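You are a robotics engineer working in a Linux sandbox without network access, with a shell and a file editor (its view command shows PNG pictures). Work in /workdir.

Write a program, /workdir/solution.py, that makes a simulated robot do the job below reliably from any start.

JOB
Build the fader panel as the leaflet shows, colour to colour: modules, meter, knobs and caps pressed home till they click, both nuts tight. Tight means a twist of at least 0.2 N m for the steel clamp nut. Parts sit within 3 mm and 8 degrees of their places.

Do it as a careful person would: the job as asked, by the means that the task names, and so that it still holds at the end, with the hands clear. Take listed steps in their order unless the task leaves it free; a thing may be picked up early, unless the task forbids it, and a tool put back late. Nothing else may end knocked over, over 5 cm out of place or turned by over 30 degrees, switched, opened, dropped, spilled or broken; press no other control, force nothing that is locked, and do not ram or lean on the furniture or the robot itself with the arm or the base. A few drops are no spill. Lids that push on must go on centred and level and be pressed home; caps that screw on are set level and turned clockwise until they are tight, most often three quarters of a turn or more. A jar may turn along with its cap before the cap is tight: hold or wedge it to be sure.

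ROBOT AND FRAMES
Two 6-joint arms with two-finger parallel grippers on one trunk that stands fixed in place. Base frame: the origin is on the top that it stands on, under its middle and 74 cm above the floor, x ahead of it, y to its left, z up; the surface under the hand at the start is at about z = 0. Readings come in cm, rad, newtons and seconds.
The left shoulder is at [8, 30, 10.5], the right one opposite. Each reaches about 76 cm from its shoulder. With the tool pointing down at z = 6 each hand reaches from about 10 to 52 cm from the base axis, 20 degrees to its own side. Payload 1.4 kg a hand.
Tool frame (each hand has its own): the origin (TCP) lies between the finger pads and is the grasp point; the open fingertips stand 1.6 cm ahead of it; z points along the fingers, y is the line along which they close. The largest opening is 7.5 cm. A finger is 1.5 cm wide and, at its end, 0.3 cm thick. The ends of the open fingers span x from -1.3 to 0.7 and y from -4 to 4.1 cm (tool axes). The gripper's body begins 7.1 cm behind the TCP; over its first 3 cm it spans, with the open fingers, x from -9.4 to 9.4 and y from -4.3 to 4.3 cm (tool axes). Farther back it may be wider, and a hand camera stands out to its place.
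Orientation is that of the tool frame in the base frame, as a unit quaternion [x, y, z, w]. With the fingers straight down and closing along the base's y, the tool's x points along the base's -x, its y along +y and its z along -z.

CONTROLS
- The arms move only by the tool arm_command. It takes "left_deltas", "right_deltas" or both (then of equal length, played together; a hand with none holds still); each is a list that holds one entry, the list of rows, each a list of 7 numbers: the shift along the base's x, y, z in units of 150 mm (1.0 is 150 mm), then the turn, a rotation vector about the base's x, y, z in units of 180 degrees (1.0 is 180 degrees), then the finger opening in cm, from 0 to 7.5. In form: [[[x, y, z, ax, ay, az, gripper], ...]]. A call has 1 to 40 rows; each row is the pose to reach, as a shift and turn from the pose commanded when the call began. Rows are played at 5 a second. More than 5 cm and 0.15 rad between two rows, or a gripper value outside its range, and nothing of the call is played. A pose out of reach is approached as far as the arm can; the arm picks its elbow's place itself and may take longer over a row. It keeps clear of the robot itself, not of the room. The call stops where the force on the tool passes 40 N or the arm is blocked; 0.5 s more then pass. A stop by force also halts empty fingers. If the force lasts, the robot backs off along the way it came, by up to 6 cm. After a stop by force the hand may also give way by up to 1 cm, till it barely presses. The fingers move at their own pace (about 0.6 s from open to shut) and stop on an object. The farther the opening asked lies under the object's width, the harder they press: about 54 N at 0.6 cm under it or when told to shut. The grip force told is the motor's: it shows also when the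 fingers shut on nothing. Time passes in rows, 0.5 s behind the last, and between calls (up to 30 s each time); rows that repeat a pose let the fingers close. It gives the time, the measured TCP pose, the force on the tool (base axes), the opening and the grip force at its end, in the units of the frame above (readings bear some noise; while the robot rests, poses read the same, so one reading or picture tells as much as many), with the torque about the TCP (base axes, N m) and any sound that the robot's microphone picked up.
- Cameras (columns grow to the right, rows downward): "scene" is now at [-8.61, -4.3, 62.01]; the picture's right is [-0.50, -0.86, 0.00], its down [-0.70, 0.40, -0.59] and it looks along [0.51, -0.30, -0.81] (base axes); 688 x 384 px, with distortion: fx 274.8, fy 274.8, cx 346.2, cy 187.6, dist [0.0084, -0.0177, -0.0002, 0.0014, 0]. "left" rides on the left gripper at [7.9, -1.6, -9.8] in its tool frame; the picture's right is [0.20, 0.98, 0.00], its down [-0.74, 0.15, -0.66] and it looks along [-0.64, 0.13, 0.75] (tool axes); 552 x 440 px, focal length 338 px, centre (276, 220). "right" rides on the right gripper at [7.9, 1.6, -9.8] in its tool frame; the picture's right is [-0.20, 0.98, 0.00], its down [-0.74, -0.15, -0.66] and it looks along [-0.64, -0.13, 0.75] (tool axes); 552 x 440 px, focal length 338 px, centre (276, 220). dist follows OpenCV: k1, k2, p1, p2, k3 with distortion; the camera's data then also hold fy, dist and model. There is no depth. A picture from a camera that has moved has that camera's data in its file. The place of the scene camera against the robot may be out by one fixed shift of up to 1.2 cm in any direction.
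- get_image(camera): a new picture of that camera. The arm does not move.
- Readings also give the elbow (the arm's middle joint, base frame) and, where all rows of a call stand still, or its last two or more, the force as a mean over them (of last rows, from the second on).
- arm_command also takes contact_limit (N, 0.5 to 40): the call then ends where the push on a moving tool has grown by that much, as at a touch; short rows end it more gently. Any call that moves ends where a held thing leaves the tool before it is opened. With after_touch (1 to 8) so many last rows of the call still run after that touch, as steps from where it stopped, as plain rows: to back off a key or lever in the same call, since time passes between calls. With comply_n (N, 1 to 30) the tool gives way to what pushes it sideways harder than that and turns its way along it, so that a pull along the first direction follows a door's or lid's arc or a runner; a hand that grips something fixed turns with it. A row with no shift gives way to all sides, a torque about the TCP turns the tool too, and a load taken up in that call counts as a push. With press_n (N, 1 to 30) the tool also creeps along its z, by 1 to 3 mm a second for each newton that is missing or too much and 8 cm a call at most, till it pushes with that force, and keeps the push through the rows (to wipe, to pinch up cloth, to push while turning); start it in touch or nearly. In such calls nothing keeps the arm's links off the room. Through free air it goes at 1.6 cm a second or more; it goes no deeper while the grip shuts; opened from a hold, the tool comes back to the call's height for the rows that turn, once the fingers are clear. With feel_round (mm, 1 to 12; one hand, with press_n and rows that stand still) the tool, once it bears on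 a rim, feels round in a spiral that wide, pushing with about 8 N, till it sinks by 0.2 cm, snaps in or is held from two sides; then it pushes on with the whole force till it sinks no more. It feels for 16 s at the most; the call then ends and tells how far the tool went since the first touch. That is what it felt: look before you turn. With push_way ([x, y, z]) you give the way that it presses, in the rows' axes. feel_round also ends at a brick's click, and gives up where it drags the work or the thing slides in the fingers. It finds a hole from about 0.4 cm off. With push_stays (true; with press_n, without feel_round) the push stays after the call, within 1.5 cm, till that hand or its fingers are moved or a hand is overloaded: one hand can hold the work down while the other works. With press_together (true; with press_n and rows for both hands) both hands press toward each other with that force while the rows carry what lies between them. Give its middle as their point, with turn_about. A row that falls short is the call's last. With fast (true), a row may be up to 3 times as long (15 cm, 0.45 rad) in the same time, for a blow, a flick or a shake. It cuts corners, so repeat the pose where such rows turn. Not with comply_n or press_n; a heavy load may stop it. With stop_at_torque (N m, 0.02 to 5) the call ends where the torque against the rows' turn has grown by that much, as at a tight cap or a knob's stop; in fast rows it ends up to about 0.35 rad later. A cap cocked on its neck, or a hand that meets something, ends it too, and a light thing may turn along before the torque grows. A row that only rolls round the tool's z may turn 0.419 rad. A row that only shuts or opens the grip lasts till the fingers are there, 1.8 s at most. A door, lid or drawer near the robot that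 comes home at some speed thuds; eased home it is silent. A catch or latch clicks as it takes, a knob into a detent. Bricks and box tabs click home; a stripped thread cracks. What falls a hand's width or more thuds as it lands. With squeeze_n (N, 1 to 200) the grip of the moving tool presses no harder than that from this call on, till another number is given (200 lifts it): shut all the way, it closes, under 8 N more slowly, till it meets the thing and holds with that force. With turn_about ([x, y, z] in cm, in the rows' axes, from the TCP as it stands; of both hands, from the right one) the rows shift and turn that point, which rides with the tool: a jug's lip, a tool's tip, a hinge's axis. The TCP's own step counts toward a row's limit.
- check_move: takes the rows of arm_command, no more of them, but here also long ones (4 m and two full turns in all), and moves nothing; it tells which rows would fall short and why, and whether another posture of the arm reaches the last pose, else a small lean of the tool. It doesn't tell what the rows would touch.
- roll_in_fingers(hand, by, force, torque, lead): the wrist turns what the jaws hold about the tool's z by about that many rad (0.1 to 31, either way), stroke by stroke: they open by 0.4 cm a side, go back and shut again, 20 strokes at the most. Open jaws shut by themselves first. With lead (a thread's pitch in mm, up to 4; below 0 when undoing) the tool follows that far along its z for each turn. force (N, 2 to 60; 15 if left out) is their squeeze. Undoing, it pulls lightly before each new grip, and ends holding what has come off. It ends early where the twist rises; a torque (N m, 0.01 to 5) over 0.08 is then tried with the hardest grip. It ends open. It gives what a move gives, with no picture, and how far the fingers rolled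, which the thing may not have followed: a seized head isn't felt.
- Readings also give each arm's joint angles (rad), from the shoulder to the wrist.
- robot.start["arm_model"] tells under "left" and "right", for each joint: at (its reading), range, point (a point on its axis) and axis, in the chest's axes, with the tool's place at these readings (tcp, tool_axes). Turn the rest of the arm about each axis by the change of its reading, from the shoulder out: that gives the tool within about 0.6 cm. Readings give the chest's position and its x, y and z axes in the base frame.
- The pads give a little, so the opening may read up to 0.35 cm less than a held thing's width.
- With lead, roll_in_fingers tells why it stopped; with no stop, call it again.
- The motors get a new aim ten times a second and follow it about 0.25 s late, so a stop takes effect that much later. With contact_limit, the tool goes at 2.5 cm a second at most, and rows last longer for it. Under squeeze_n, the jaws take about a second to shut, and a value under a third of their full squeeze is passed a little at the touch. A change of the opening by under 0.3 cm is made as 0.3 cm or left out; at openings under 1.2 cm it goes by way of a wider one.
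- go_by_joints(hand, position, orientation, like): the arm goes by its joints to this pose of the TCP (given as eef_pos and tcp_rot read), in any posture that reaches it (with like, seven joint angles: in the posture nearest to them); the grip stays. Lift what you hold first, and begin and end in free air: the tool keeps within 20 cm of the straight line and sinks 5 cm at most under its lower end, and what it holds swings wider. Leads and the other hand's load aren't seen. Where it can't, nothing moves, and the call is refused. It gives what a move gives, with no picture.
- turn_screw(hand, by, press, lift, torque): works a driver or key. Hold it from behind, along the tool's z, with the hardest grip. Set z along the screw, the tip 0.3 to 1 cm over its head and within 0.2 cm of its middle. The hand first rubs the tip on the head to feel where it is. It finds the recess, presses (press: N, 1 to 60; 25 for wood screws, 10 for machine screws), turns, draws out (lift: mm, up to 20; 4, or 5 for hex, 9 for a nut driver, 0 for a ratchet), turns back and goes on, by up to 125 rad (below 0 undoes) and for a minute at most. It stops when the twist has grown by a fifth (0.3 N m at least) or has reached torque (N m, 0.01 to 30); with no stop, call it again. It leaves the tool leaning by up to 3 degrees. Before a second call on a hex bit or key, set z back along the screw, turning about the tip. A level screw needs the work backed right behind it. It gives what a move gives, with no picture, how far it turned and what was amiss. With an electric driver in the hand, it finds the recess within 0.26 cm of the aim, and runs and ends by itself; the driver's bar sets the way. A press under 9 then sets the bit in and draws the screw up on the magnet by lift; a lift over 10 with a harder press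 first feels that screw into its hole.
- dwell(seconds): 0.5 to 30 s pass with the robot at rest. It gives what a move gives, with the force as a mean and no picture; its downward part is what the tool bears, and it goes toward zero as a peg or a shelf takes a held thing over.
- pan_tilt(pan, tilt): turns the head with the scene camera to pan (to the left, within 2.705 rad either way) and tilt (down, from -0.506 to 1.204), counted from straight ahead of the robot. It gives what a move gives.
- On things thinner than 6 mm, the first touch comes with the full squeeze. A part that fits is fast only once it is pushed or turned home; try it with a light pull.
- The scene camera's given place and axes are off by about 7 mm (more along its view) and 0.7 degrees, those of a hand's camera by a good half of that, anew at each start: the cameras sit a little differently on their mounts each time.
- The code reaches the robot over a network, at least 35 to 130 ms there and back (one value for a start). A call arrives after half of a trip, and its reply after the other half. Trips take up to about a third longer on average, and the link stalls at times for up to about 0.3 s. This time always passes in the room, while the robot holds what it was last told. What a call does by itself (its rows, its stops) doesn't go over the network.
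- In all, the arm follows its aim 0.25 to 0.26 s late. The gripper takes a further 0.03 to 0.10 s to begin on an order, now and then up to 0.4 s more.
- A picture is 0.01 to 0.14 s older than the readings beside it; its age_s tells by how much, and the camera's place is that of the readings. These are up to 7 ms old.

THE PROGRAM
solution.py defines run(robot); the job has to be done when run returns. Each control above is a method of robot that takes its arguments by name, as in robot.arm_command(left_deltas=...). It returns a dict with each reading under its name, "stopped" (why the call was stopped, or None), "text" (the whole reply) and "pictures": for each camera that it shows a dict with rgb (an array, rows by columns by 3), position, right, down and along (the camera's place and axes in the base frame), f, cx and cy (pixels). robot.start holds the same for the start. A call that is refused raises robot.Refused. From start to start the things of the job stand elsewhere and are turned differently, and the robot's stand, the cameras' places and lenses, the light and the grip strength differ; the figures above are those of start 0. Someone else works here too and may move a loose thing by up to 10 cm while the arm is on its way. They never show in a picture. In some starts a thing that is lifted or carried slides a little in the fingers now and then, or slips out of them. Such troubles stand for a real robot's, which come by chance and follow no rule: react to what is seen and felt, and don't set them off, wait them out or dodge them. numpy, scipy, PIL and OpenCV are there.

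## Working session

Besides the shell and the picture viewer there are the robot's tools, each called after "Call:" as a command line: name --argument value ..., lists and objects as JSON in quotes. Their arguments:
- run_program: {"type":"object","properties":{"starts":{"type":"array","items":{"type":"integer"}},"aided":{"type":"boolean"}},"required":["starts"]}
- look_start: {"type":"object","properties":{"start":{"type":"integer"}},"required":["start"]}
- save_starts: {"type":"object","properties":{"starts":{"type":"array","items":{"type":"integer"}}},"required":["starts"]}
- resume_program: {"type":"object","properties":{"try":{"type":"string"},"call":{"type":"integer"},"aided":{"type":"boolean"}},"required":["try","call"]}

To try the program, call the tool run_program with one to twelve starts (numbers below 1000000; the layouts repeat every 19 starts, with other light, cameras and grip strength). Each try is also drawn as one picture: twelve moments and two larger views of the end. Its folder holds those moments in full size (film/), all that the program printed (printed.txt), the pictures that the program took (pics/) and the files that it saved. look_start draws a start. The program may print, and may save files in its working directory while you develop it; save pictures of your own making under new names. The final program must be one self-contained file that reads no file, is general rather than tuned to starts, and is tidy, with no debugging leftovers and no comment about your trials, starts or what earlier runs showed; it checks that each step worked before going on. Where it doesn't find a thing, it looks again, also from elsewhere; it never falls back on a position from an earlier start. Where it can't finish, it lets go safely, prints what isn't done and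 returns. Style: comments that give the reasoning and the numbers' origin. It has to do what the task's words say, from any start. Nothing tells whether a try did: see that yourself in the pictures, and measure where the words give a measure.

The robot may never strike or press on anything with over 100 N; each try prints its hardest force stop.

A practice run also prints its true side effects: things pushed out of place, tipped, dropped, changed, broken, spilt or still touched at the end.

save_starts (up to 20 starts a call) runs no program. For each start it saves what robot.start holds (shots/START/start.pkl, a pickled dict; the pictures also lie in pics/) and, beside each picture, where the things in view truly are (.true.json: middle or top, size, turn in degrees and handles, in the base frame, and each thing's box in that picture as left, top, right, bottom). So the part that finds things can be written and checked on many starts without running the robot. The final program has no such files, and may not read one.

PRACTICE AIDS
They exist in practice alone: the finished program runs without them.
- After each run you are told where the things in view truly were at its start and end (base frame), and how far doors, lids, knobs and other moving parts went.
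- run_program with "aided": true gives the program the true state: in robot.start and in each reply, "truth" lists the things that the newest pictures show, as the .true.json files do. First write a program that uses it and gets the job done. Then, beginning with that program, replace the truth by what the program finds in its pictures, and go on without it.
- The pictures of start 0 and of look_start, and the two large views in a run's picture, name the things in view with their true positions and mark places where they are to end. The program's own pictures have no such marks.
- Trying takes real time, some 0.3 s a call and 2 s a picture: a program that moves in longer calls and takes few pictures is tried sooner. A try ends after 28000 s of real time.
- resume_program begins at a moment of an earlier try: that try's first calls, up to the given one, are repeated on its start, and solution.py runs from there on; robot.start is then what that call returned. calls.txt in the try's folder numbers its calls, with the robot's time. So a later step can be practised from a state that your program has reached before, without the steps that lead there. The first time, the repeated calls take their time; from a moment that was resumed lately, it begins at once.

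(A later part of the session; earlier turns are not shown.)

```bash
cd /workdir && cat src/j_job.py src/i_hands.py
```

```text
from i_hands import *

# ---------------------------------------------------------------------------
# Putting the parts in.
# ---------------------------------------------------------------------------


class Fitter(Hands):
    # Where a part is aimed at each try, in units of its play: later tries search round the best guess.
    SEARCH = [np.zeros(3)] * 4 + [(1 + k / 8) * rotation(2.4 * k * EZ)[0] for k in range(12)]
    PRESSES = (13, 20, 27, 33)  # N: push fits take up to about 25, and a call stops at 40

    def aim(self, arm, T):
        """Brings the load just above T, by the pictures. Returns its height over it."""
        load, kind = arm.load, arm.load.thing.kind
        reach = np.abs(kind.feet).max(axis=0) + 1e-6
        # A small part may lean a little, which leaves the last corrections to the wrist with its shorter lever.
        twist = np.minimum(np.array([0.1 / reach[1], 0.1 / reach[0], 0.7 * kind.play / reach.max()]),
                           (2.0 if kind.small else 1.3) * DEG)
        for attempt in range(8):
            self.watch(arm)
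            if not load.firm:
                raise Trouble(f"the {load.thing} has shifted in the fingers")
            point = load.hold[:3, 3]
            height = (arm.tool @ load.hold)[2, 3] - T[2, 3]
            landing = arm.model.tool(arm.lowered(arm.here, point, height)) @ load.hold
            miss = max(np.linalg.norm((apply(landing, kind.feet) - apply(T, kind.feet))[:, :2], axis=1).max() / kind.play,
                       np.abs(gap(T, landing)[3:5] / twist[:2]).max() / 1.8)
            say('  aim', round(miss, 1), round(height, 2), gap(T, landing)[:2], gap(T, landing)[3:] / DEG)  # DEV
            # The joints stick and slip by about a millimetre, so the wish for precision is eased by and by.
            if 0.1 < height < 1.0 and miss < 1 + 0.15 * attempt or attempt == 7:
                return height
            q = arm.reaches(T @ inverse(load.hold), 0.015)
            if q is None:
                raise Trouble(f"the {load.thing} sits too badly in the fingers")
            goal = arm.model.tool(arm.lowered(q, point, -np.clip(height, 0.45, 0.65)))
            if np.linalg.norm(gap(arm.tool, goal)[:3]) > 1.0:
                self.glide(arm, goal)
            arm.settle(goal, (0.8 * kind.play, 0.8 * kind.play, 0.3), twist, point, tries=4)

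    def gauge(self, arm):
        """The picture and pose of a load that bears on something, and the height of its highest foot."""
        drift = arm.model.drift
        picture = self.watch(arm, pressing=True)
        T, arm.model.drift = arm.tool @ arm.load.hold, drift
        return picture, T, apply(T, arm.load.thing.kind.feet)[:, 2].max()

    def push(self, arm, T, force):
        """Pushes the load, which is about at T, straight down."""
        q = arm.model.readings(T @ inverse(arm.load.hold))
        arm.command([arm.pushing(arm.here if q is None else q, arm.load.hold[:3, 3], force)], free=False)

    def enter(self, arm, brim, height):
        """Lowers the load on its recess or post. False if it stays on top."""
        load, kind = arm.load, arm.load.thing.kind
        # Commanded 7 mm past the brim, the arm presses with about 5 N if the part doesn't go in.
        arm.follow([arm.lowered(arm.here, load.hold[:3, 3], share * (height + 0.7)) for share in (0.5, 1)], free=False)
        picture, T, top = self.gauge(arm)
        say(' ## dip', kind.name, gap(brim, T)[:3], round(top - kind.brim, 2), gap(brim, T)[3:] / DEG, arm.force, round(load.farther, 2))  # DEV
        if kind.small and top > kind.brim - 0.25 and np.linalg.norm(gap(brim, T)[:2]) < 2 * kind.play:
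            self.push(arm, brim, 12)
            picture, T, top = self.gauge(arm)
            say(' ## firm', kind.name, gap(brim, T)[:3], round(top - kind.brim, 2), gap(brim, T)[3:] / DEG, arm.force)  # DEV
        if top < kind.brim - 0.25:
            return True
        if kind.small and picture.anchored:
            load.touches(picture, T, kind.brim)
        return False

    def slide_home(self, arm, target, clicks):
        """Takes a load that has entered all the way down. False if it sticks or doesn't click."""
        load, kind = arm.load, arm.load.thing.kind
        end = shifted(target, THREAD * EZ) if kind is NUT else target
        if kind not in CAPS:
            arm.follow(arm.line(shifted(end, -0.15 * EZ) @ inverse(load.hold), 0.6) or [arm.here], free=False)
            self.push(arm, end, 4)
            _, T, top = self.gauge(arm)
            say(' ## slid', kind.name, gap(end, T)[:3], round(top - end[2, 3], 2), gap(end, T)[3:] / DEG, arm.force)  # DEV
            # The catch of a push fit begins 2 mm above its seat.
            if top > end[2, 3] + {BAR: 0.3, NUT: 0.45}.get(kind, 0.6):
                return False
        if kind not in (BAR, NUT):
            for force in self.PRESSES:
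                if arm.clicks == clicks and not arm.reply["stopped"]:
                    self.push(arm, target, force)
                    say('  press', force, arm.force)  # DEV
            if not arm.aim_known:
                arm.relax()
            self.push(arm, target, 1)
            picture, T, top = self.gauge(arm)
            say(' ## home', kind.name, arm.hand, gap(target, T)[:3], round(top - kind.seat, 2), gap(target, T)[3:] / DEG, 'cam', picture.camera[:3, :3].T @ gap(target, T)[:3], round(load.farther, 2))  # DEV
            if arm.clicks == clicks or top > kind.seat + 0.35:
                return False
            if kind.small and picture.anchored:
                load.touches(picture, T, kind.seat)
                self.farther.setdefault((arm.hand, kind), []).append(load.farther)
        return True

    def put_in(self, arm, target):
        load = arm.load
        thing, kind = load.thing, load.thing.kind
        brim = shifted(target, (kind.brim - kind.seat) * EZ)
        self.travel(arm, raised(arm, arm.model.readings(brim @ inverse(load.hold)), 1.6))
        obstacles, stuck = self.planner.obstacles(), 0
        for offset in self.SEARCH:
            height = self.aim(arm, shifted(brim, kind.play * offset))
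            if stuck == 3 or not obstacles.admit(shifted(target, 0.3 * EZ) @ inverse(load.hold), arm.opening + 0.4, 0):
                break
            above, clicks = arm.lowered(arm.here, load.hold[:3, 3], height - 0.55), arm.clicks
            if self.enter(arm, brim, height):
                if self.slide_home(arm, target, clicks):
                    self.let_go(arm, load.width + RELEASE)
                    return self.confirm(arm, thing, shifted(target, THREAD * EZ) if kind is NUT else target)
                stuck += 1
                arm.follow(arm.line(arm.model.tool(above), 0.6) or [above], free=False)
            else:
                arm.follow([above], free=False)
        raise Trouble(f"the {thing} doesn't go in")

    def confirm(self, arm, thing, target):
        """Checks that a part has stayed in its place after the fingers have left."""
        bench = self.bench
        for again in (False, True):
            if again:
                arm = self.view(apply(target, thing.kind.mark), [picture])
            picture = self.look(arm)
            T = inverse(picture.camera) @ target
            fit = best_fit(picture, thing.shape, T, spread(T, (0.05, 0.05, 0.2), 1.0 * DEG), bench.screens(picture), tries=2)
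            miss = gap(target, picture.camera @ fit.T)
            say(' confirm', thing, round(fit.support, 2), fit.count, miss[:3], miss[3:] / DEG)  # DEV
            if fit.support > 0.4 and np.abs(miss[:3]).max() < 0.35:
                bench.seat(thing, target)
                return thing
        # It may be perched there, at a height where it would not be looked for.
        fit = best_fit(picture, thing.shape, T, spread(T, 0.5, 8 * DEG), bench.screens(picture))
        if fit.support > 0.65:
            perched = Thing(thing.kind, thing.colour, thing.kind.plain(picture.camera @ fit.T), flat=False)
            perched.level = apply(perched.pose, thing.kind.corners)[:, 2].min()
            bench.things.append(perched)
        bench.leads.append((apply(target, thing.kind.middle), thing.colour or thing.kind))
        raise Trouble(f"the {thing} hasn't stayed in its place")


# ---------------------------------------------------------------------------
# The nuts.
# ---------------------------------------------------------------------------

THREAD = 0.6  # a nut slides down its stud until it is this far above the bar
PITCH = 0.1  # and then sinks by this much with each turn


class Screwing:
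    """A nut on its stud, and the stroke with which an arm turns it: tool poses, clockwise round its axis."""

    STEPS = 48  # to a full turn
    PAD = np.array([0.05, 0, 1.0])  # the point between the pads that is on the nut's axis
    WIDE = 4.6  # the opening that clears the nut on the quick way back
    # N m as read. The joints' friction adds up to 0.1 to the 0.2 that is asked for; the grip slips at 0.8.
    SNUG, TIGHT = 0.28, 0.48

    def __init__(self, job, nut, arm):
        self.job, self.nut, self.heights, self.turns = job, nut, [THREAD], 0.0
        self.seat = pose((*nut.pose[:2, 3], NUT.seat), nut.pose[:3, :3])
        obstacles, best = job.planner.obstacles(nut), -np.inf
        for other, pitch in itertools.product(job.arms, PITCHES[2:-2]):
            R = turned(tool_pose(np.zeros(3), 0, pitch)[:3, :3], self.STEPS)[::-1]
            # The fingertips pass 4 mm over the bar.
            poses = pose(self.seat[:3, 3] + 0.88 * EZ - R @ self.PAD, R)
            readings = other.model.rough_readings(poses)
            good = other.chain.leeway(readings) > 0.07
            good[good] = [obstacles.room(other, q, self.WIDE) > 0.1 for q in readings[good]]
            runs = np.cumprod([np.roll(good, -k) for k in range(self.STEPS)], axis=0).sum(axis=0)
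            merit = runs.max() - abs(pitch) / (4 * DEG) + 4 * (other is arm)
            if runs.max() > 4 and merit > best:
                best, self.arm, self.poses = merit, other, np.roll(poses, -np.argmax(runs), axis=0)[:runs.max()]
        if best == -np.inf:
            raise Trouble("there is no room to turn the nut")
        say(' ring', self.arm.hand, len(self.poses), round(np.degrees(np.arccos(-self.poses[0][2, 2]))))  # DEV

    @property
    def height(self):
        """Over the bar. One picture tells it to a millimetre, so the last five are carried on by the turns."""
        return float(np.median(self.heights[-5:]))

    def path(self, steps, depth=0.0):
        """The readings at these steps of the stroke, which may be fractions."""
        # The last picture's correction holds for one roll of the hand only.
        self.arm.model.drift = np.eye(4)
        poses = [pose(self.seat[:3, 3]) @ turn(-2 * np.pi * step / self.STEPS * EZ)
                 @ shifted(self.poses[0], -self.seat[:3, 3] - depth * EZ) for step in steps]
        return [self.arm.chain.within(self.arm.model.readings(T), 0.04) for T in poses]

    def take_hold(self, force):
        """Brings the open fingers to the stroke's beginning, measures the nut's height and grips it."""
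        arm, job = self.arm, self.job
        if np.linalg.norm(apply(arm.tool, self.PAD) - self.seat[:3, 3] - EZ) > 1.5:
            arm.grip = self.WIDE
            q = self.path([0])[0]
            job.travel(arm, raised(arm, q, job.HOVER))
            arm.follow([raised(arm, q, height) for height in (2.4, 1.8, 1.2, 0.6)] + [q])
            job.verify(arm)
        else:
            arm.set_grip(self.WIDE)
            step = np.argmax(np.einsum("nij,ij->n", self.poses[:, :3, :3], arm.tool[:3, :3]))
            arm.follow(self.path(np.linspace(step, 0, step // 3 + 2)[1:]), free=False, fast=True)
            job.verify(arm)
            arm.rest()
        picture = job.look(arm)
        T = inverse(picture.camera) @ self.nut.pose
        fit = best_fit(picture, self.nut.shape, T, spread(T, (0.04, 0.04, 0.25), 1 * DEG), tries=2)
        if fit.support > 0.5 and picture.anchored:
            self.heights.append((picture.camera @ fit.T)[2, 3] - NUT.seat)
        say('  nut', round(fit.support, 2), round(self.heights[-1], 2), round(self.height, 2), apply(arm.model.mount @ fit.T, (0, 0, 0.75)))  # DEV
        job.bench.seat(self.nut, shifted(self.seat, max(self.height, 0) * EZ))
        arm.settle(self.poses[0], (0.3, 0.3, 0.2), 4 * DEG, self.PAD, tries=2)
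        arm.set_grip(0, squeeze_n=force)
        if abs(arm.opening - 2.45) > 0.35:
            raise Trouble("the fingers aren't on the nut")

    def turn(self, first, last, depth=0.0, **options):
        """Turns the gripped nut from one step to another. Returns the clockwise twist that it then bears."""
        arm = self.arm
        rows = int(np.ceil(abs(last - first) / (3 if options.get("fast") else 1)))
        arm.follow(self.path(np.linspace(first, last, rows + 1)[1:], depth), free=False, **options)
        say('  turn', round(last, 1), arm.reply[arm.hand + '_wrist_torque'], arm.force, arm.opening)  # DEV
        self.job.verify(arm)
        turns = (last - first) / self.STEPS
        self.heights, self.turns = [height - PITCH * turns for height in self.heights], self.turns + turns
        return arm.reply[arm.hand + "_wrist_torque"][2]

    def run_down(self):
        """Spins the nut to two turns above the bar with a light grip, which slips before it can strain the thread."""
        for _ in range(9 * self.STEPS // len(self.poses)):
            # Once the thread has taken, the count of turns is a second guard against going too far.
            if self.height < 0.25 or self.height < 0.42 and self.turns > 4.4:
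                return
            self.take_hold(12)
            # While the thread has yet to take, the nut is turned slowly and pushed down with about 3 N.
            starting = self.height > THREAD - 0.06
            self.turns = min(self.turns, 1.0) if starting else self.turns
            self.turn(0, len(self.poses) - 1, 0.15 * (self.height > THREAD - 0.1), fast=not starting)
        raise Trouble("the nut doesn't go down")

    def tighten(self, limit):
        """Turns the nut with the hardest grip, in steps that get shorter as the twist grows, until it bears limit."""
        for _ in range(6 * self.STEPS // len(self.poses)):
            self.take_hold(200)
            at, step = 0.0, 0.5
            while at + step <= len(self.poses) - 1:
                twist, at = self.turn(at, at + step), at + step
                if twist >= limit:
                    if self.height > 0.32:
                        raise Trouble("the nut jams above the bar")
                    self.heights = [0.0] * 5
                    return
                step = 0.5 if twist > 0.3 else 1 if twist > 0.14 else min(2 * step, 4)
        raise Trouble("the nut doesn't get tight")

    def screw(self, limit=None):
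        """Runs the nut down and, given a twist, tightens it; then the hand leaves."""
        for left in (3, 2, 1, 0):
            try:
                self.run_down()
                if limit:
                    self.tighten(limit)
                return
            except Trouble as trouble:
                say('TROUBLE', trouble)  # DEV
                if not left:
                    raise
            finally:
                self.job.let_go(self.arm, self.WIDE)


# ---------------------------------------------------------------------------
# The job.
# ---------------------------------------------------------------------------


class Job(Fitter):
    def __init__(self, robot):
        super().__init__(robot)
        self.done, self.nuts, self.tight = set(), [], False

    def install(self, kind, colour, home):
        """Fetches a part and puts it in; one that lies badly is first laid down better. False if that fails."""
        troubles = 0
        for _ in range(12):
            try:
                arm = self.take(kind, colour, home)
                target = self.planner.way_home(arm, home) if arm.load.origin.direct and arm.load.firm else None
                if target is None:
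                    self.lay_down(arm, home)
                    continue
                thing = self.put_in(arm, target)
            except Trouble as trouble:
                say('TROUBLE', trouble)  # DEV
                self.free_hands(home)
                troubles += 1
                if troubles == 5:
                    break
                continue
            if kind is NUT:
                self.nuts.append(Screwing(self, thing, arm))
                self.robot.snapshot(self, 'screw')  # DEV
                self.nuts[-1].screw(Screwing.SNUG if len(self.nuts) == 2 else None)
            return True
        return False

    def work(self):
        if self.bench is None:  # DEV
            self.survey()
        for step in STEPS:
            # A part that fails gets another turn after the others of its step.
            for part in step * 2:
                kind, colour, x, y = part
                if part not in self.done:
                    self.robot.snapshot(self, f'{colour} {kind.name}')  # DEV
                    if self.install(kind, colour, self.bench.console @ flat_pose(x, y, kind.seat)):
                        self.done.add(part)
            if not self.done.issuperset(step):
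                raise Trouble("the leaflet's next step can't be begun")
            if len(self.nuts) == 2 and not self.tight:
                # Only now that both are down: one nut alone would lever the bar up over the modules' edge.
                for nut in self.nuts:
                    nut.screw(Screwing.TIGHT)
                self.tight = True

    def withdraw(self):
        """Leaves both hands empty and clear of the work."""
        if self.bench:
            self.free_hands(self.bench.console)
            for arm in self.arms * 2:
                if not arm.parked:
                    with contextlib.suppress(Trouble):
                        self.park(arm)

    def undone(self):
        names = [f"{colour or ''} {kind.name}".strip() for step in STEPS for kind, colour, *place in step
                 if (kind, colour, *place) not in self.done]
        return names + ["tightening the nuts"] * (not self.tight)


def run(robot):
    job = Job(robot)
    try:
        job.work()
    except (Trouble, robot.Refused) as trouble:
        print("Stopped:", trouble)
    finally:
        job.withdraw()
    print("Not done: " + ", ".join(job.undone()) if job.undone() else "The panel is built.")
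from h_look import *

# ---------------------------------------------------------------------------
# Taking parts and laying them down.
# ---------------------------------------------------------------------------


class Hands(Scout):
    HOVER = 3.0  # the hand leaves straight upward by this much
    LOOK = 4.0  # from this far above the grip, the fingers no longer hide the part

    def __init__(self, robot):
        super().__init__(robot)
        self.farther = {}  # for each hand and kind, the corrections of the parts that went home

    def approach(self, kind, colour, home):
        """Brings a hand over a part, until the look from there confirms the plan."""
        arm, picture, second_looks = None, None, 0
        for attempt in range(9):
            thing = self.find(kind, colour)
            move = self.planner.plan(thing, home)
            say(' plan', thing, thing.middle, round(np.degrees(np.arccos(np.clip(thing.pose[2, 2], -1, 1)))), round(thing.doubt, 2), thing.sure, move and (move.arm.hand, move.direct, round(move.cost, 1), round(np.degrees(np.arccos(-move.pick[2, 2]))), move.opening))  # DEV
            fresh = picture in thing.views[:1]
            if move is None or fresh and not thing.sure and second_looks < 2:
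                arm, picture, second_looks = None, self.inspect(thing.middle, thing.views), second_looks + 1
                continue
            q = move.arm.reaches(shifted(move.pick, -self.LOOK * move.down), 0.03)
            q = raised(move.arm, move.arm.model.readings(move.pick), self.LOOK) if q is None else q
            shift, twist = np.linalg.norm(gap(move.arm.tool, move.arm.model.tool(q)).reshape(2, 3), axis=1)
            there = arm is move.arm and shift < 1.5 and twist < 0.35
            if there and fresh:
                return thing, move
            if there:
                self.planner.failed.append(move)
                arm = None
                continue
            # If each look changes the plan, the same arm's last one has to do.
            settled = fresh and arm is move.arm and attempt >= 5
            arm = move.arm
            arm.grip = move.opening
            self.travel(arm, q)
            if settled:
                return thing, move
            picture = self.study(arm)
        raise Trouble(f"no sure way to take the {thing}")

    def take(self, kind, colour, home):
        thing, move = self.approach(kind, colour, home)
        arm = move.arm
        arm.grip = move.opening
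        self.glide(arm, shifted(move.pick, -2.0 * move.down), move.pick)
        arm.settle(move.pick, (0.15, 0.15, 0.1), 1.5 * DEG, tries=3)
        say(' at pick', gap(move.pick, arm.tool)[:3], arm.force)  # DEV
        self.bench.forget(thing)
        if np.linalg.norm(gap(move.pick, arm.tool)[:3]) < 0.5:
            hold = inverse(arm.tool) @ thing.pose
            arm.set_grip(0, squeeze_n=200)
            say(' gripped', arm.opening, move.width)  # DEV
            # The pads give by about a millimetre.
            if abs(arm.opening - move.width + 0.08) < 0.3:
                arm.load = Load(thing, hold, move, np.median(self.farther.get((arm.hand, kind), [0.0])))
                self.rise(arm, self.HOVER)
                self.watch(arm)
                return arm
        self.let_go(arm, move.opening)
        self.planner.failed.append(move)
        self.bench.leads.append((thing.middle, colour or kind))
        raise Trouble(f"the fingers didn't get the {thing} as planned")

    def watch(self, arm, pressing=False):
        """A look that has to show the load in the fingers."""
        self.verify(arm)
        picture = self.look(arm, pressing)
        if not picture.shows_load:
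            raise Trouble(f"the {arm.load.thing} isn't seen in the fingers")
        return picture

    def let_go(self, arm, opening):
        arm.load = None
        arm.relax()
        arm.set_grip(opening)
        self.rise(arm, self.HOVER)

    def lay_down(self, arm, home):
        """Lays the load on a free place, turned as far upright as the hand can."""
        load = arm.load
        for _ in range(4):
            found = self.planner.set_down(arm, load.thing, inverse(load.hold), load.width, home)
            if found is None:
                break
            T = found[1] @ load.hold
            self.travel(arm, raised(arm, arm.model.readings(found[1]), self.HOVER))
            self.study(arm)
            moved = np.linalg.norm(gap(T, found[1] @ load.hold).reshape(2, 3), axis=1) > (0.4, 0.1)
            points = apply(T, load.thing.kind.points)
            if not moved.any() and Obstacles(self.bench.solids()).clearance(points) > 0.8:
                say(' lay down at', apply(T, load.thing.kind.middle), round(np.degrees(np.arccos(np.clip(T[2, 2], -1, 1)))), round(found[0], 1))  # DEV
                return self.release_at(arm, T @ inverse(load.hold), self.bench.ground(points).max())
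        self.put_back(arm)

    def put_back(self, arm):
        """Returns the load to where it was taken from."""
        load, goal = arm.load, arm.load.origin.pick
        self.travel(arm, raised(arm, arm.model.readings(goal), self.HOVER))
        sunk = load.thing.level - apply(goal, load.points)[:, 2].min()
        say(' put back', sunk)  # DEV
        self.release_at(arm, shifted(goal, max(sunk, 0) * EZ), load.thing.level)

    def release_at(self, arm, goal, level):
        load = arm.load
        T = goal @ load.hold
        # Commanded 2 mm too deep, the soft arm sets it down with about 2 N.
        self.glide(arm, shifted(goal, 1.5 * EZ), shifted(goal, -0.2 * EZ), free=False)
        self.let_go(arm, load.width + RELEASE + 0.6)
        self.bench.things.append(fallen(load.thing, T, level))
        self.study(arm)

    def free_hands(self, home):
        """After trouble: gets whatever is held safely out of the fingers."""
        for arm in self.arms:
            for way in (lambda: self.lay_down(arm, home), lambda: self.put_back(arm), lambda: self.put_back(arm)):
                if arm.load:
                    try:
                        way()
                    except Trouble as trouble:
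                        say('TROUBLE in freeing', trouble)  # DEV
                        continue
```

```bash
cd /workdir && cat src/h_look.py
```

```text
from g_grasp import *
from base import say  # DEV

# ---------------------------------------------------------------------------
# Getting about and looking round.
# ---------------------------------------------------------------------------


class Trouble(Exception):
    """A step went wrong in a way that a new try may mend."""


class Load:
    """A thing in the fingers. hold is its pose in the tool's frame, and origin the move that took it.

    One camera tells its distance only by its size, to a millimetre or two; farther is the
    correction along the line of sight that contacts at known heights have shown.
    """

    def __init__(self, thing, hold, origin, farther):
        self.thing, self.origin, self.width, self.farther = thing, origin, origin.width, farther
        # The pads centre it and turn its nearest axis along the way they close.
        across = hold[1, :3]
        k = np.argmax(np.abs(across))
        R = hold[:3, :3] if thing.kind.turns == 24 and k < 2 else (
            rotation(np.cross(hold[:3, k] * np.sign(across[k]), EY)) @ hold[:3, :3])
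        self.point = min((grip[0] for grip in thing.kind.grips), key=lambda p: np.linalg.norm(apply(hold, p)))
        self.hold = pose(apply(hold, self.point) * (1, 0, 1) - R @ self.point, R)
        self.gripped = self.seen = self.hold
        self.expect(self.hold, (0.25, 0.04, 0.15), (0.7, 2.5, 0.7))
        self.clearest = 0.8  # the best support that its fits have had

    def scatter_of(self, hold, shift, degrees):
        return spread(pose(apply(hold, self.point)), shift, np.array(degrees) * DEG)

    def expect(self, hold, shift, degrees):
        self.usual, self.scatter = hold, self.scatter_of(hold, shift, degrees)

    @property
    def points(self):
        return apply(self.hold, self.thing.kind.points)

    @property
    def firm(self):
        """Whether it still sits between the pads about as it was gripped."""
        slid = (apply(self.hold, self.point) - apply(self.gripped, self.point))[2]
        return slid < 0.45 and angle_between(self.hold[:3, 2], self.gripped[:3, 2]) < 15 * DEG

    def see(self, picture, mount, pressing):
        """Measures the hold. False if the thing isn't seen in the fingers."""
        back, first = inverse(mount), self.seen is self.gripped
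        sight = unit(apply(back @ self.seen, self.point))

        def fitted(hold, scatter, tries):
            return best_fit(picture, self.thing.shape, back @ hold, carried(back, scatter), (), tries, self.clearest - 0.1)

        def moved(fit):
            # Only a shift across the view counts: a thing's apparent size changes with the light.
            return np.linalg.norm(np.cross(apply(fit.T, self.point), sight)) > (0.35 if first else 0.14)

        fit = plain = fitted(self.usual, self.scatter, 2)
        if moved(fit) or fit.support < self.clearest - 0.1:
            # One camera can't tell a slide from a shift across its view, but things slide downwards.
            down = unit(-(picture.camera @ back)[2, :3] * (1, 0, 1))
            scatter = self.scatter_of(self.seen, (0.08 + 0.07 * first, 0.04, 0.08), (1, 3, 1))
            scatter[:3, :3] += 0.25 * np.outer(down, down)
            slid = fitted(shifted(self.seen, 0.3 * down), scatter, 5)
            if moved(slid) and slid.support > fit.support + (-0.05 if moved(fit) else 0.1):
                fit = slid
        # A touch may have swung it about the line between the pads. But while it is
        # pressed into its place, that place hides some of its edges.
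        pivot, least = pose(apply(self.seen, self.point)), (10 if self.thing.kind.small else 2) * DEG
        for angle in (0, 20, -20, 40, -40, 60, -60, 80, -80):
            if fit.support < self.clearest - (0.45 if pressing else 0.3):
                hold = pivot @ turn(angle * DEG * EY) @ inverse(pivot) @ self.seen
                swung = fitted(hold, self.scatter_of(hold, (0.4, 0.05, 0.3), (2, 9, 2)), 2)
                if swung.support > fit.support + 0.13 and angle_between(swung.T[:3, 2], plain.T[:3, 2]) > least:
                    fit = swung
        self.support = fit.support  # DEV
        if fit.support < (0.5 if moved(fit) else 0.4):
            return False
        self.seen, self.clearest = mount @ fit.T, max(self.clearest, fit.support)
        self.hold = mount @ shifted(fit.T, self.farther * sight)
        if fit is not plain:
            self.expect(self.seen, (0.15, 0.04, 0.12), (0.7, 2.5, 0.7))
            say('   refit', round(plain.support, 2))  # DEV
        return True

    def touches(self, picture, T, height):
        """Learns from a picture that showed it at T while it bore on something of known height."""
        sight = unit(apply(T, self.point) - picture.camera[:3, 3])
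        self.farther = float(np.clip(self.farther + 0.8 * (height - T[2, 3]) / sight[2], -0.3, 0.3))


class Scout:
    """Both arms, the bench, and all that it takes to know where things are."""

    # Half a module's length round each thing may be in the way after someone has moved it,
    # so long ways keep above the tallest of them.
    CLUTTER = box_solid((-100, -150, 0), (150, 150, MAT + 4.2))

    def __init__(self, robot):
        self.robot = robot
        self.arms = [Arm(robot, hand) for hand in ("left", "right")]
        self.random = np.random.default_rng(0)
        self.bench, self.planner, self.views = None, None, {}

    # -- Moving ---------------------------------------------------------------

    def obstacles(self, arm):
        other = next(a for a in self.arms if a is not arm)
        studs = box_solid((-10.2, -17.2, 0), (10.2, 11.2, STUD_TOP)).moved(self.bench.console)
        return Obstacles(self.bench.room + self.bench.solids() + arm_solids(other) + [self.CLUTTER, studs])

    def verify(self, arm):
        """Raises Trouble if the last move was stopped or the load has gone."""
        if arm.load and arm.opening < arm.load.width - 0.6:
            self.lose(arm)
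        if arm.reply["stopped"]:
            raise Trouble(f"the {arm.hand} arm was stopped: {arm.reply['stopped']}")

    def lose(self, arm):
        thing, arm.load = arm.load.thing, None
        self.bench.leads.append((arm.tool[:3, 3] * (1, 1, 0) + MAT * EZ, thing.colour or thing.kind))
        raise Trouble(f"the {thing} has left the fingers")

    def travel(self, arm, q):
        """Takes an arm to joint readings by a free way, after the other one has made room."""
        for other in self.arms:
            if other is not arm and not other.parked:
                self.park(other)
        self.drive(arm, q)

    def drive(self, arm, q):
        load = arm.load.points if arm.load else np.zeros((0, 3))
        for _ in range(3):
            legs = plan_way(arm, q, self.obstacles(arm), load)
            if legs is None:
                raise Trouble(f"no free way for the {arm.hand} arm")
            arm.parked = False
            arm.cruise(legs)
            self.verify(arm)
            if np.abs(arm.q - q).max() < 0.07:
                return
            say('  fell short', arm.q - q)  # DEV
        raise Trouble(f"the {arm.hand} arm doesn't get there")

    def glide(self, arm, *goals, free=True):
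        """Moves the tool along straight lines."""
        path, origin = [], arm.tool
        for goal in goals:
            part, origin = arm.line(goal, origin=origin), goal
            if part is None:
                raise Trouble(f"beyond the {arm.hand} arm's reach")
            path += part
        arm.follow(path, free=free)
        self.verify(arm)

    def rise(self, arm, height):
        arm.follow([raised(arm, arm.here, h) for h in np.linspace(0, height, int(height) + 2)[1:]])
        self.verify(arm)

    def park(self, arm):
        """Folds an arm high on its own side, as far out as the wall allows."""
        outward, obstacles = np.sign(arm.chain.foot[1]) * arm.chain.sign[0], self.obstacles(arm)
        for heading in (50, 35, 20, 5):
            q = np.array([outward * heading * DEG, -0.11, 1.87, 1.38, np.pi / 2, 0])
            if obstacles.room(arm, q, OPEN) >= 3:
                break
        self.drive(arm, q)
        arm.parked = True

    # -- Taking pictures ------------------------------------------------------

    def look(self, arm, pressing=False):
        """A picture of the hand's camera, placed by the console where that is in view."""
        model, bench = arm.model, self.bench
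        model.drift = np.eye(4)
        picture = arm.picture()
        if arm.load:
            picture.shows_load = arm.load.see(picture, model.mount, pressing)
            picture.blockers += [s.moved(inverse(model.mount) @ arm.load.hold) for s in arm.load.thing.shape.solids]
        T, covariance = model.prior(picture.state, bench.console)
        if pressing:
            # The joints give behind their encoders.
            covariance = covariance + spread(inverse(model.mount), 0.35, 1.0 * DEG)
        screens = [solid.moved(inverse(picture.camera)) for thing in bench.loose() for solid in thing.solids]
        fit = best_fit(picture, bench.built, T, covariance, screens, tries=6 if len(model.sightings) < 8 else 2)
        sound = not pressing and fit.support > 0.6
        if fit.support < 0.62 and fit.count > 100 and len(model.sightings) >= 8:
            # Now and then the joints come to rest a centimetre off their readings.
            wide = best_fit(picture, bench.built, T, covariance + spread(inverse(model.mount), 0.7, 1.3 * DEG), screens, tries=3)
            if wide.support > fit.support + 0.12:
                fit, sound = wide, False
                say('   wide')  # DEV
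        picture.anchored = fit.support > (0.6 if len(model.sightings) < 8 else 0.5) and fit.count > 60
        if picture.anchored:
            miss = gap(picture.camera @ inverse(model.mount), bench.console @ inverse(model.mount @ fit.T))  # DEV
            say('   look', arm.hand, round(fit.support, 2), fit.count, round(fit.strain, 1), miss[:3], miss[3:] / DEG, *(('load', round(arm.load.support, 2), apply(arm.load.hold, arm.load.point), gap(arm.load.usual, arm.load.hold)[3:] / DEG) if arm.load else ()))  # DEV
            if sound and (fit.strain < 7 or len(model.sightings) < 12):
                model.learn(picture.state, bench.console, fit)
            picture.camera = bench.console @ inverse(fit.T)
            model.drift = picture.camera @ inverse(arm.tool @ model.mount)
        else:  # DEV
            say('   look', arm.hand, 'free', round(fit.support, 2), fit.count, *(('load', round(arm.load.support, 2), apply(arm.load.hold, arm.load.point), gap(arm.load.usual, arm.load.hold)[3:] / DEG) if arm.load else ()))  # DEV
        return picture

    def study(self, arm):
        picture = self.look(arm)
        self.bench.notice(picture)
        return picture

    def locate_console(self):
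        """Finds the console with the scene camera, turning the head if it has to."""
        data, (pan, tilt) = self.robot.start["pictures"]["scene"], self.robot.start["head pan, tilt"]
        for turn_by in (0, 0, 0.4, -0.4, 0.8):
            console = find_console(Picture(data))
            if console is not None:
                self.bench = Bench(console)
                self.planner = Planner(self.bench, self.arms)
                return
            self.robot.pan_tilt(pan=pan + turn_by, tilt=tilt)
            data = self.robot.get_image(camera="scene")["pictures"]["scene"]
        raise Trouble("the console isn't in sight")

    def aimed_at(self, arm, point, distances, count):
        """Random readings with which the camera looks at a point from such a distance; the sight lines."""
        yaw, tilt, distance = self.random.uniform((-np.pi, -0.25, distances[0]), (np.pi, 0.5, distances[1]), (count, 3)).T
        R = Rotation.from_euler("ZY", np.c_[yaw, -tilt]).as_matrix() @ DOWN
        sight = R @ arm.model.mount[:3, 2] * distance[:, None]
        q = arm.model.rough_readings(pose(point - sight - R @ arm.model.mount[:3, 3], R))
        good = arm.chain.leeway(q) > 0.07
        return q[good], sight[good]

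    def see_fingers(self, arm):
        """The fingers show how the camera sits on the hand."""
        picture = arm.picture()
        picture.blockers = []
        fit = best_fit(picture, finger_shape(arm.hand, arm.opening), *arm.model.prior(None, np.eye(4)))
        say('   fingers', arm.opening, round(fit.support, 2))  # DEV
        if fit.support > 0.5:
            arm.model.learn(None, np.eye(4), fit)

    def calibrate(self, arm):
        """Looks at the console from the postures that tell most about the arm's errors."""
        console, model, obstacles = self.bench.console, arm.model, self.obstacles(arm)
        self.see_fingers(arm)
        views = []
        for distances in ((19, 30), (25, 45)):
            if len(views) < 30:
                readings, sights = self.aimed_at(arm, apply(console, (0, -2, DECK)), distances, 300)
                views += [(q, np.linalg.norm(sight)) for q, sight in zip(readings[:70], sights)
                          if obstacles.room(arm, q, OPEN) > 1.5]

        def gain(view):
            q, distance = view
            _, J, scatter = model.expect((q, np.sign(q - arm.q)), console)
            learnt = np.linalg.slogdet(np.eye(6) + np.linalg.solve(scatter * (distance / 20) ** 2, J @ model.covariance @ J.T))[1]
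            # The first view is a plain one that shows the whole console.
            return learnt - (3 * abs(q[5]) + abs(distance - 27) if not done else 0)

        done = 0
        for _ in range(min(12, len(views))):
            q, _ = views.pop(int(np.argmax([gain(view) for view in views])))
            arm.grip = (OPEN, 5, 3, 1.8, OPEN)[done]
            try:
                self.travel(arm, q)
            except Trouble:
                continue
            if self.look(arm).anchored:
                model.drift, done = np.eye(4), done + 1
                if done == 5:
                    say('calibrated', arm.hand, gap(model.design, model.mount)[:3], model.value[:6] / DEG, model.value[6:9])  # DEV
                    return
                if done > 1:
                    self.see_fingers(arm)
        raise Trouble(f"the {arm.hand} camera doesn't find the console")

    def overviews(self, arm):
        """Postures high over the table, each with the cells of the bench's grid that it shows well."""
        if arm not in self.views:
            cells, obstacles, lens = self.bench.cells, self.obstacles(arm), arm.picture()
            screens, views = self.bench.room[2:] + self.bench.frame.solids, []
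            # The hand points down, more or less, at any heading and roll.
            for q in self.random.uniform([-1.8, -0.4, 0.8, 0.9, 1.0, -1.95], [1.8, 0.7, 2.1, 1.48, 2.15, 1.95], (1200, 6)):
                T = arm.model.tool(q)
                if len(views) < 350 and 9 < T[2, 3] < 30 and T[2, 2] < -0.6 and obstacles.room(arm, q, OPEN) > 2:
                    lens.camera = T @ arm.model.mount
                    sight = cells - lens.camera[:3, 3]
                    distance = np.linalg.norm(sight, axis=1)
                    shown = (distance < 43) & (-sight[:, 2] > 0.6 * distance) & lens.inside(lens.pixel(cells), 18)
                    shown[shown] = lens.shows(cells[shown], screens, 0.5)
                    views.append((q, shown))
            self.views[arm] = views
        return self.views[arm]

    def sweep(self, arm, interest, least, until=lambda: False):
        """Takes the overviews that show most of the interesting cells, whose interest then fades."""
        views = self.overviews(arm)
        for _ in range(10):
            worth = [interest @ shown - 2 * np.abs(q - arm.q).max() for q, shown in views]
            q, shown = views[int(np.argmax(worth))]
            if until() or (interest * (interest > 0.2)) @ shown < least:
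                return
            del views[int(np.argmax(worth))]
            arm.grip = OPEN
            try:
                self.travel(arm, q)
            except Trouble:
                continue
            self.study(arm)
            interest[shown] *= 0.1

    def survey(self):
        self.locate_console()
        bench = self.bench
        for arm in self.arms:
            self.park(arm)
        interest = np.ones(len(bench.cells))
        for arm in self.arms:
            self.calibrate(arm)
            # Each arm's errors tell a little about where the robot truly stands against the console.
            base = sum(a.model.value[Calibration.FOOT][:2] for a in self.arms) * 0.4
            bench.room = room_solids(bench.console, flat_pose(*base, 0))
            share = np.where(bench.cells[:, 1] * arm.chain.foot[1] > 0, 1, 0.15 if arm is self.arms[0] else 1)
            mine = interest * share
            self.sweep(arm, mine, 5)
            interest = mine / share
        say('survey', [(str(t), t.middle.round(1).tolist(), round(t.doubt, 2)) for t in bench.things])  # DEV

    def inspect(self, point, earlier=()):
        return self.study(self.view(point, earlier))

    def view(self, point, earlier=()):
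        """Brings a camera near a point, on another side than the earlier pictures were. Returns its arm."""
        options = []
        for arm in self.arms:
            readings, sights = self.aimed_at(arm, point, (16, 34), 600)
            costs = 0.25 * np.linalg.norm(sights, axis=1) + 0.3 * np.abs(readings - arm.q).max(axis=1) + arm.parked
            for picture in earlier:
                costs += 6 * np.maximum(unit(sights) @ unit(point - picture.camera[:3, 3]) - 0.6, 0)
            options += [(cost, arm, q, sight) for cost, q, sight in zip(costs, readings, sights)]
        screens = Obstacles(self.bench.room[1:] + [s for s in self.bench.solids() if s.clearance(point) > 0.7])
        obstacles = {arm: self.obstacles(arm) for arm in self.arms}
        for _, arm, q, sight in sorted(options, key=lambda option: option[0])[:200]:
            line = point + 0.5 * EZ - np.linspace(0.05, 0.8, 25)[:, None] * sight
            if screens.clearance(line) > 0.3 and obstacles[arm].room(arm, q, OPEN) > 0.5:
                arm.grip = OPEN
                self.travel(arm, q)
                return arm
        raise Trouble("no view of that place")

    def find(self, kind, colour):
        """A loose part of this kind: known already, or looked for where there are signs of it, then everywhere."""
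        bench, tried = self.bench, []

        def known():
            return [thing for thing in bench.all_of(kind, colour) if not thing.seated]

        for search in range(3):
            for _ in range(8):
                if known():
                    return known()[0]
                # A cap of that colour may have been taken for another kind.
                signs = [(t.middle, t.views) for t in bench.loose() if t.kind in CAPS and t.colour == colour
                         and kind in CAPS and (not t.sure or t.doubt > 0.3 or len(bench.all_of(t.kind, colour)) > 1)]
                signs = [(point, []) for point, what in bench.leads[::-1] if what in (kind, colour or kind)
                         and all(np.linalg.norm((point - t.middle)[:2]) > 2.5 for t in bench.things)] + signs
                signs = [s for s in signs if sum(np.linalg.norm(s[0] - point) < 3 for point in tried) < 2]
                if not signs:
                    break
                point, views = signs[0]
                tried.append(point)
                say(' inspect', point)  # DEV
                try:
                    self.inspect(point, views)
                except Trouble:
                    tried.append(point)
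            # Who moves a thing leaves it within 10 cm.
            last = bench.last_seen.get((kind, colour))
            near = np.ones(len(bench.cells)) if last is None or search else (
                np.linalg.norm((bench.cells - last)[:, :2], axis=1) < 14) * 3.0
            say(' sweep', search, last)  # DEV
            for arm in sorted(self.arms, key=lambda a: np.linalg.norm(near @ bench.cells / near.sum() - a.chain.foot)):
                self.sweep(arm, near, 4, known)
        if known():
            return known()[0]
        raise Trouble(f"the {colour + ' ' if colour else ''}{kind.name} is nowhere to be seen")
```

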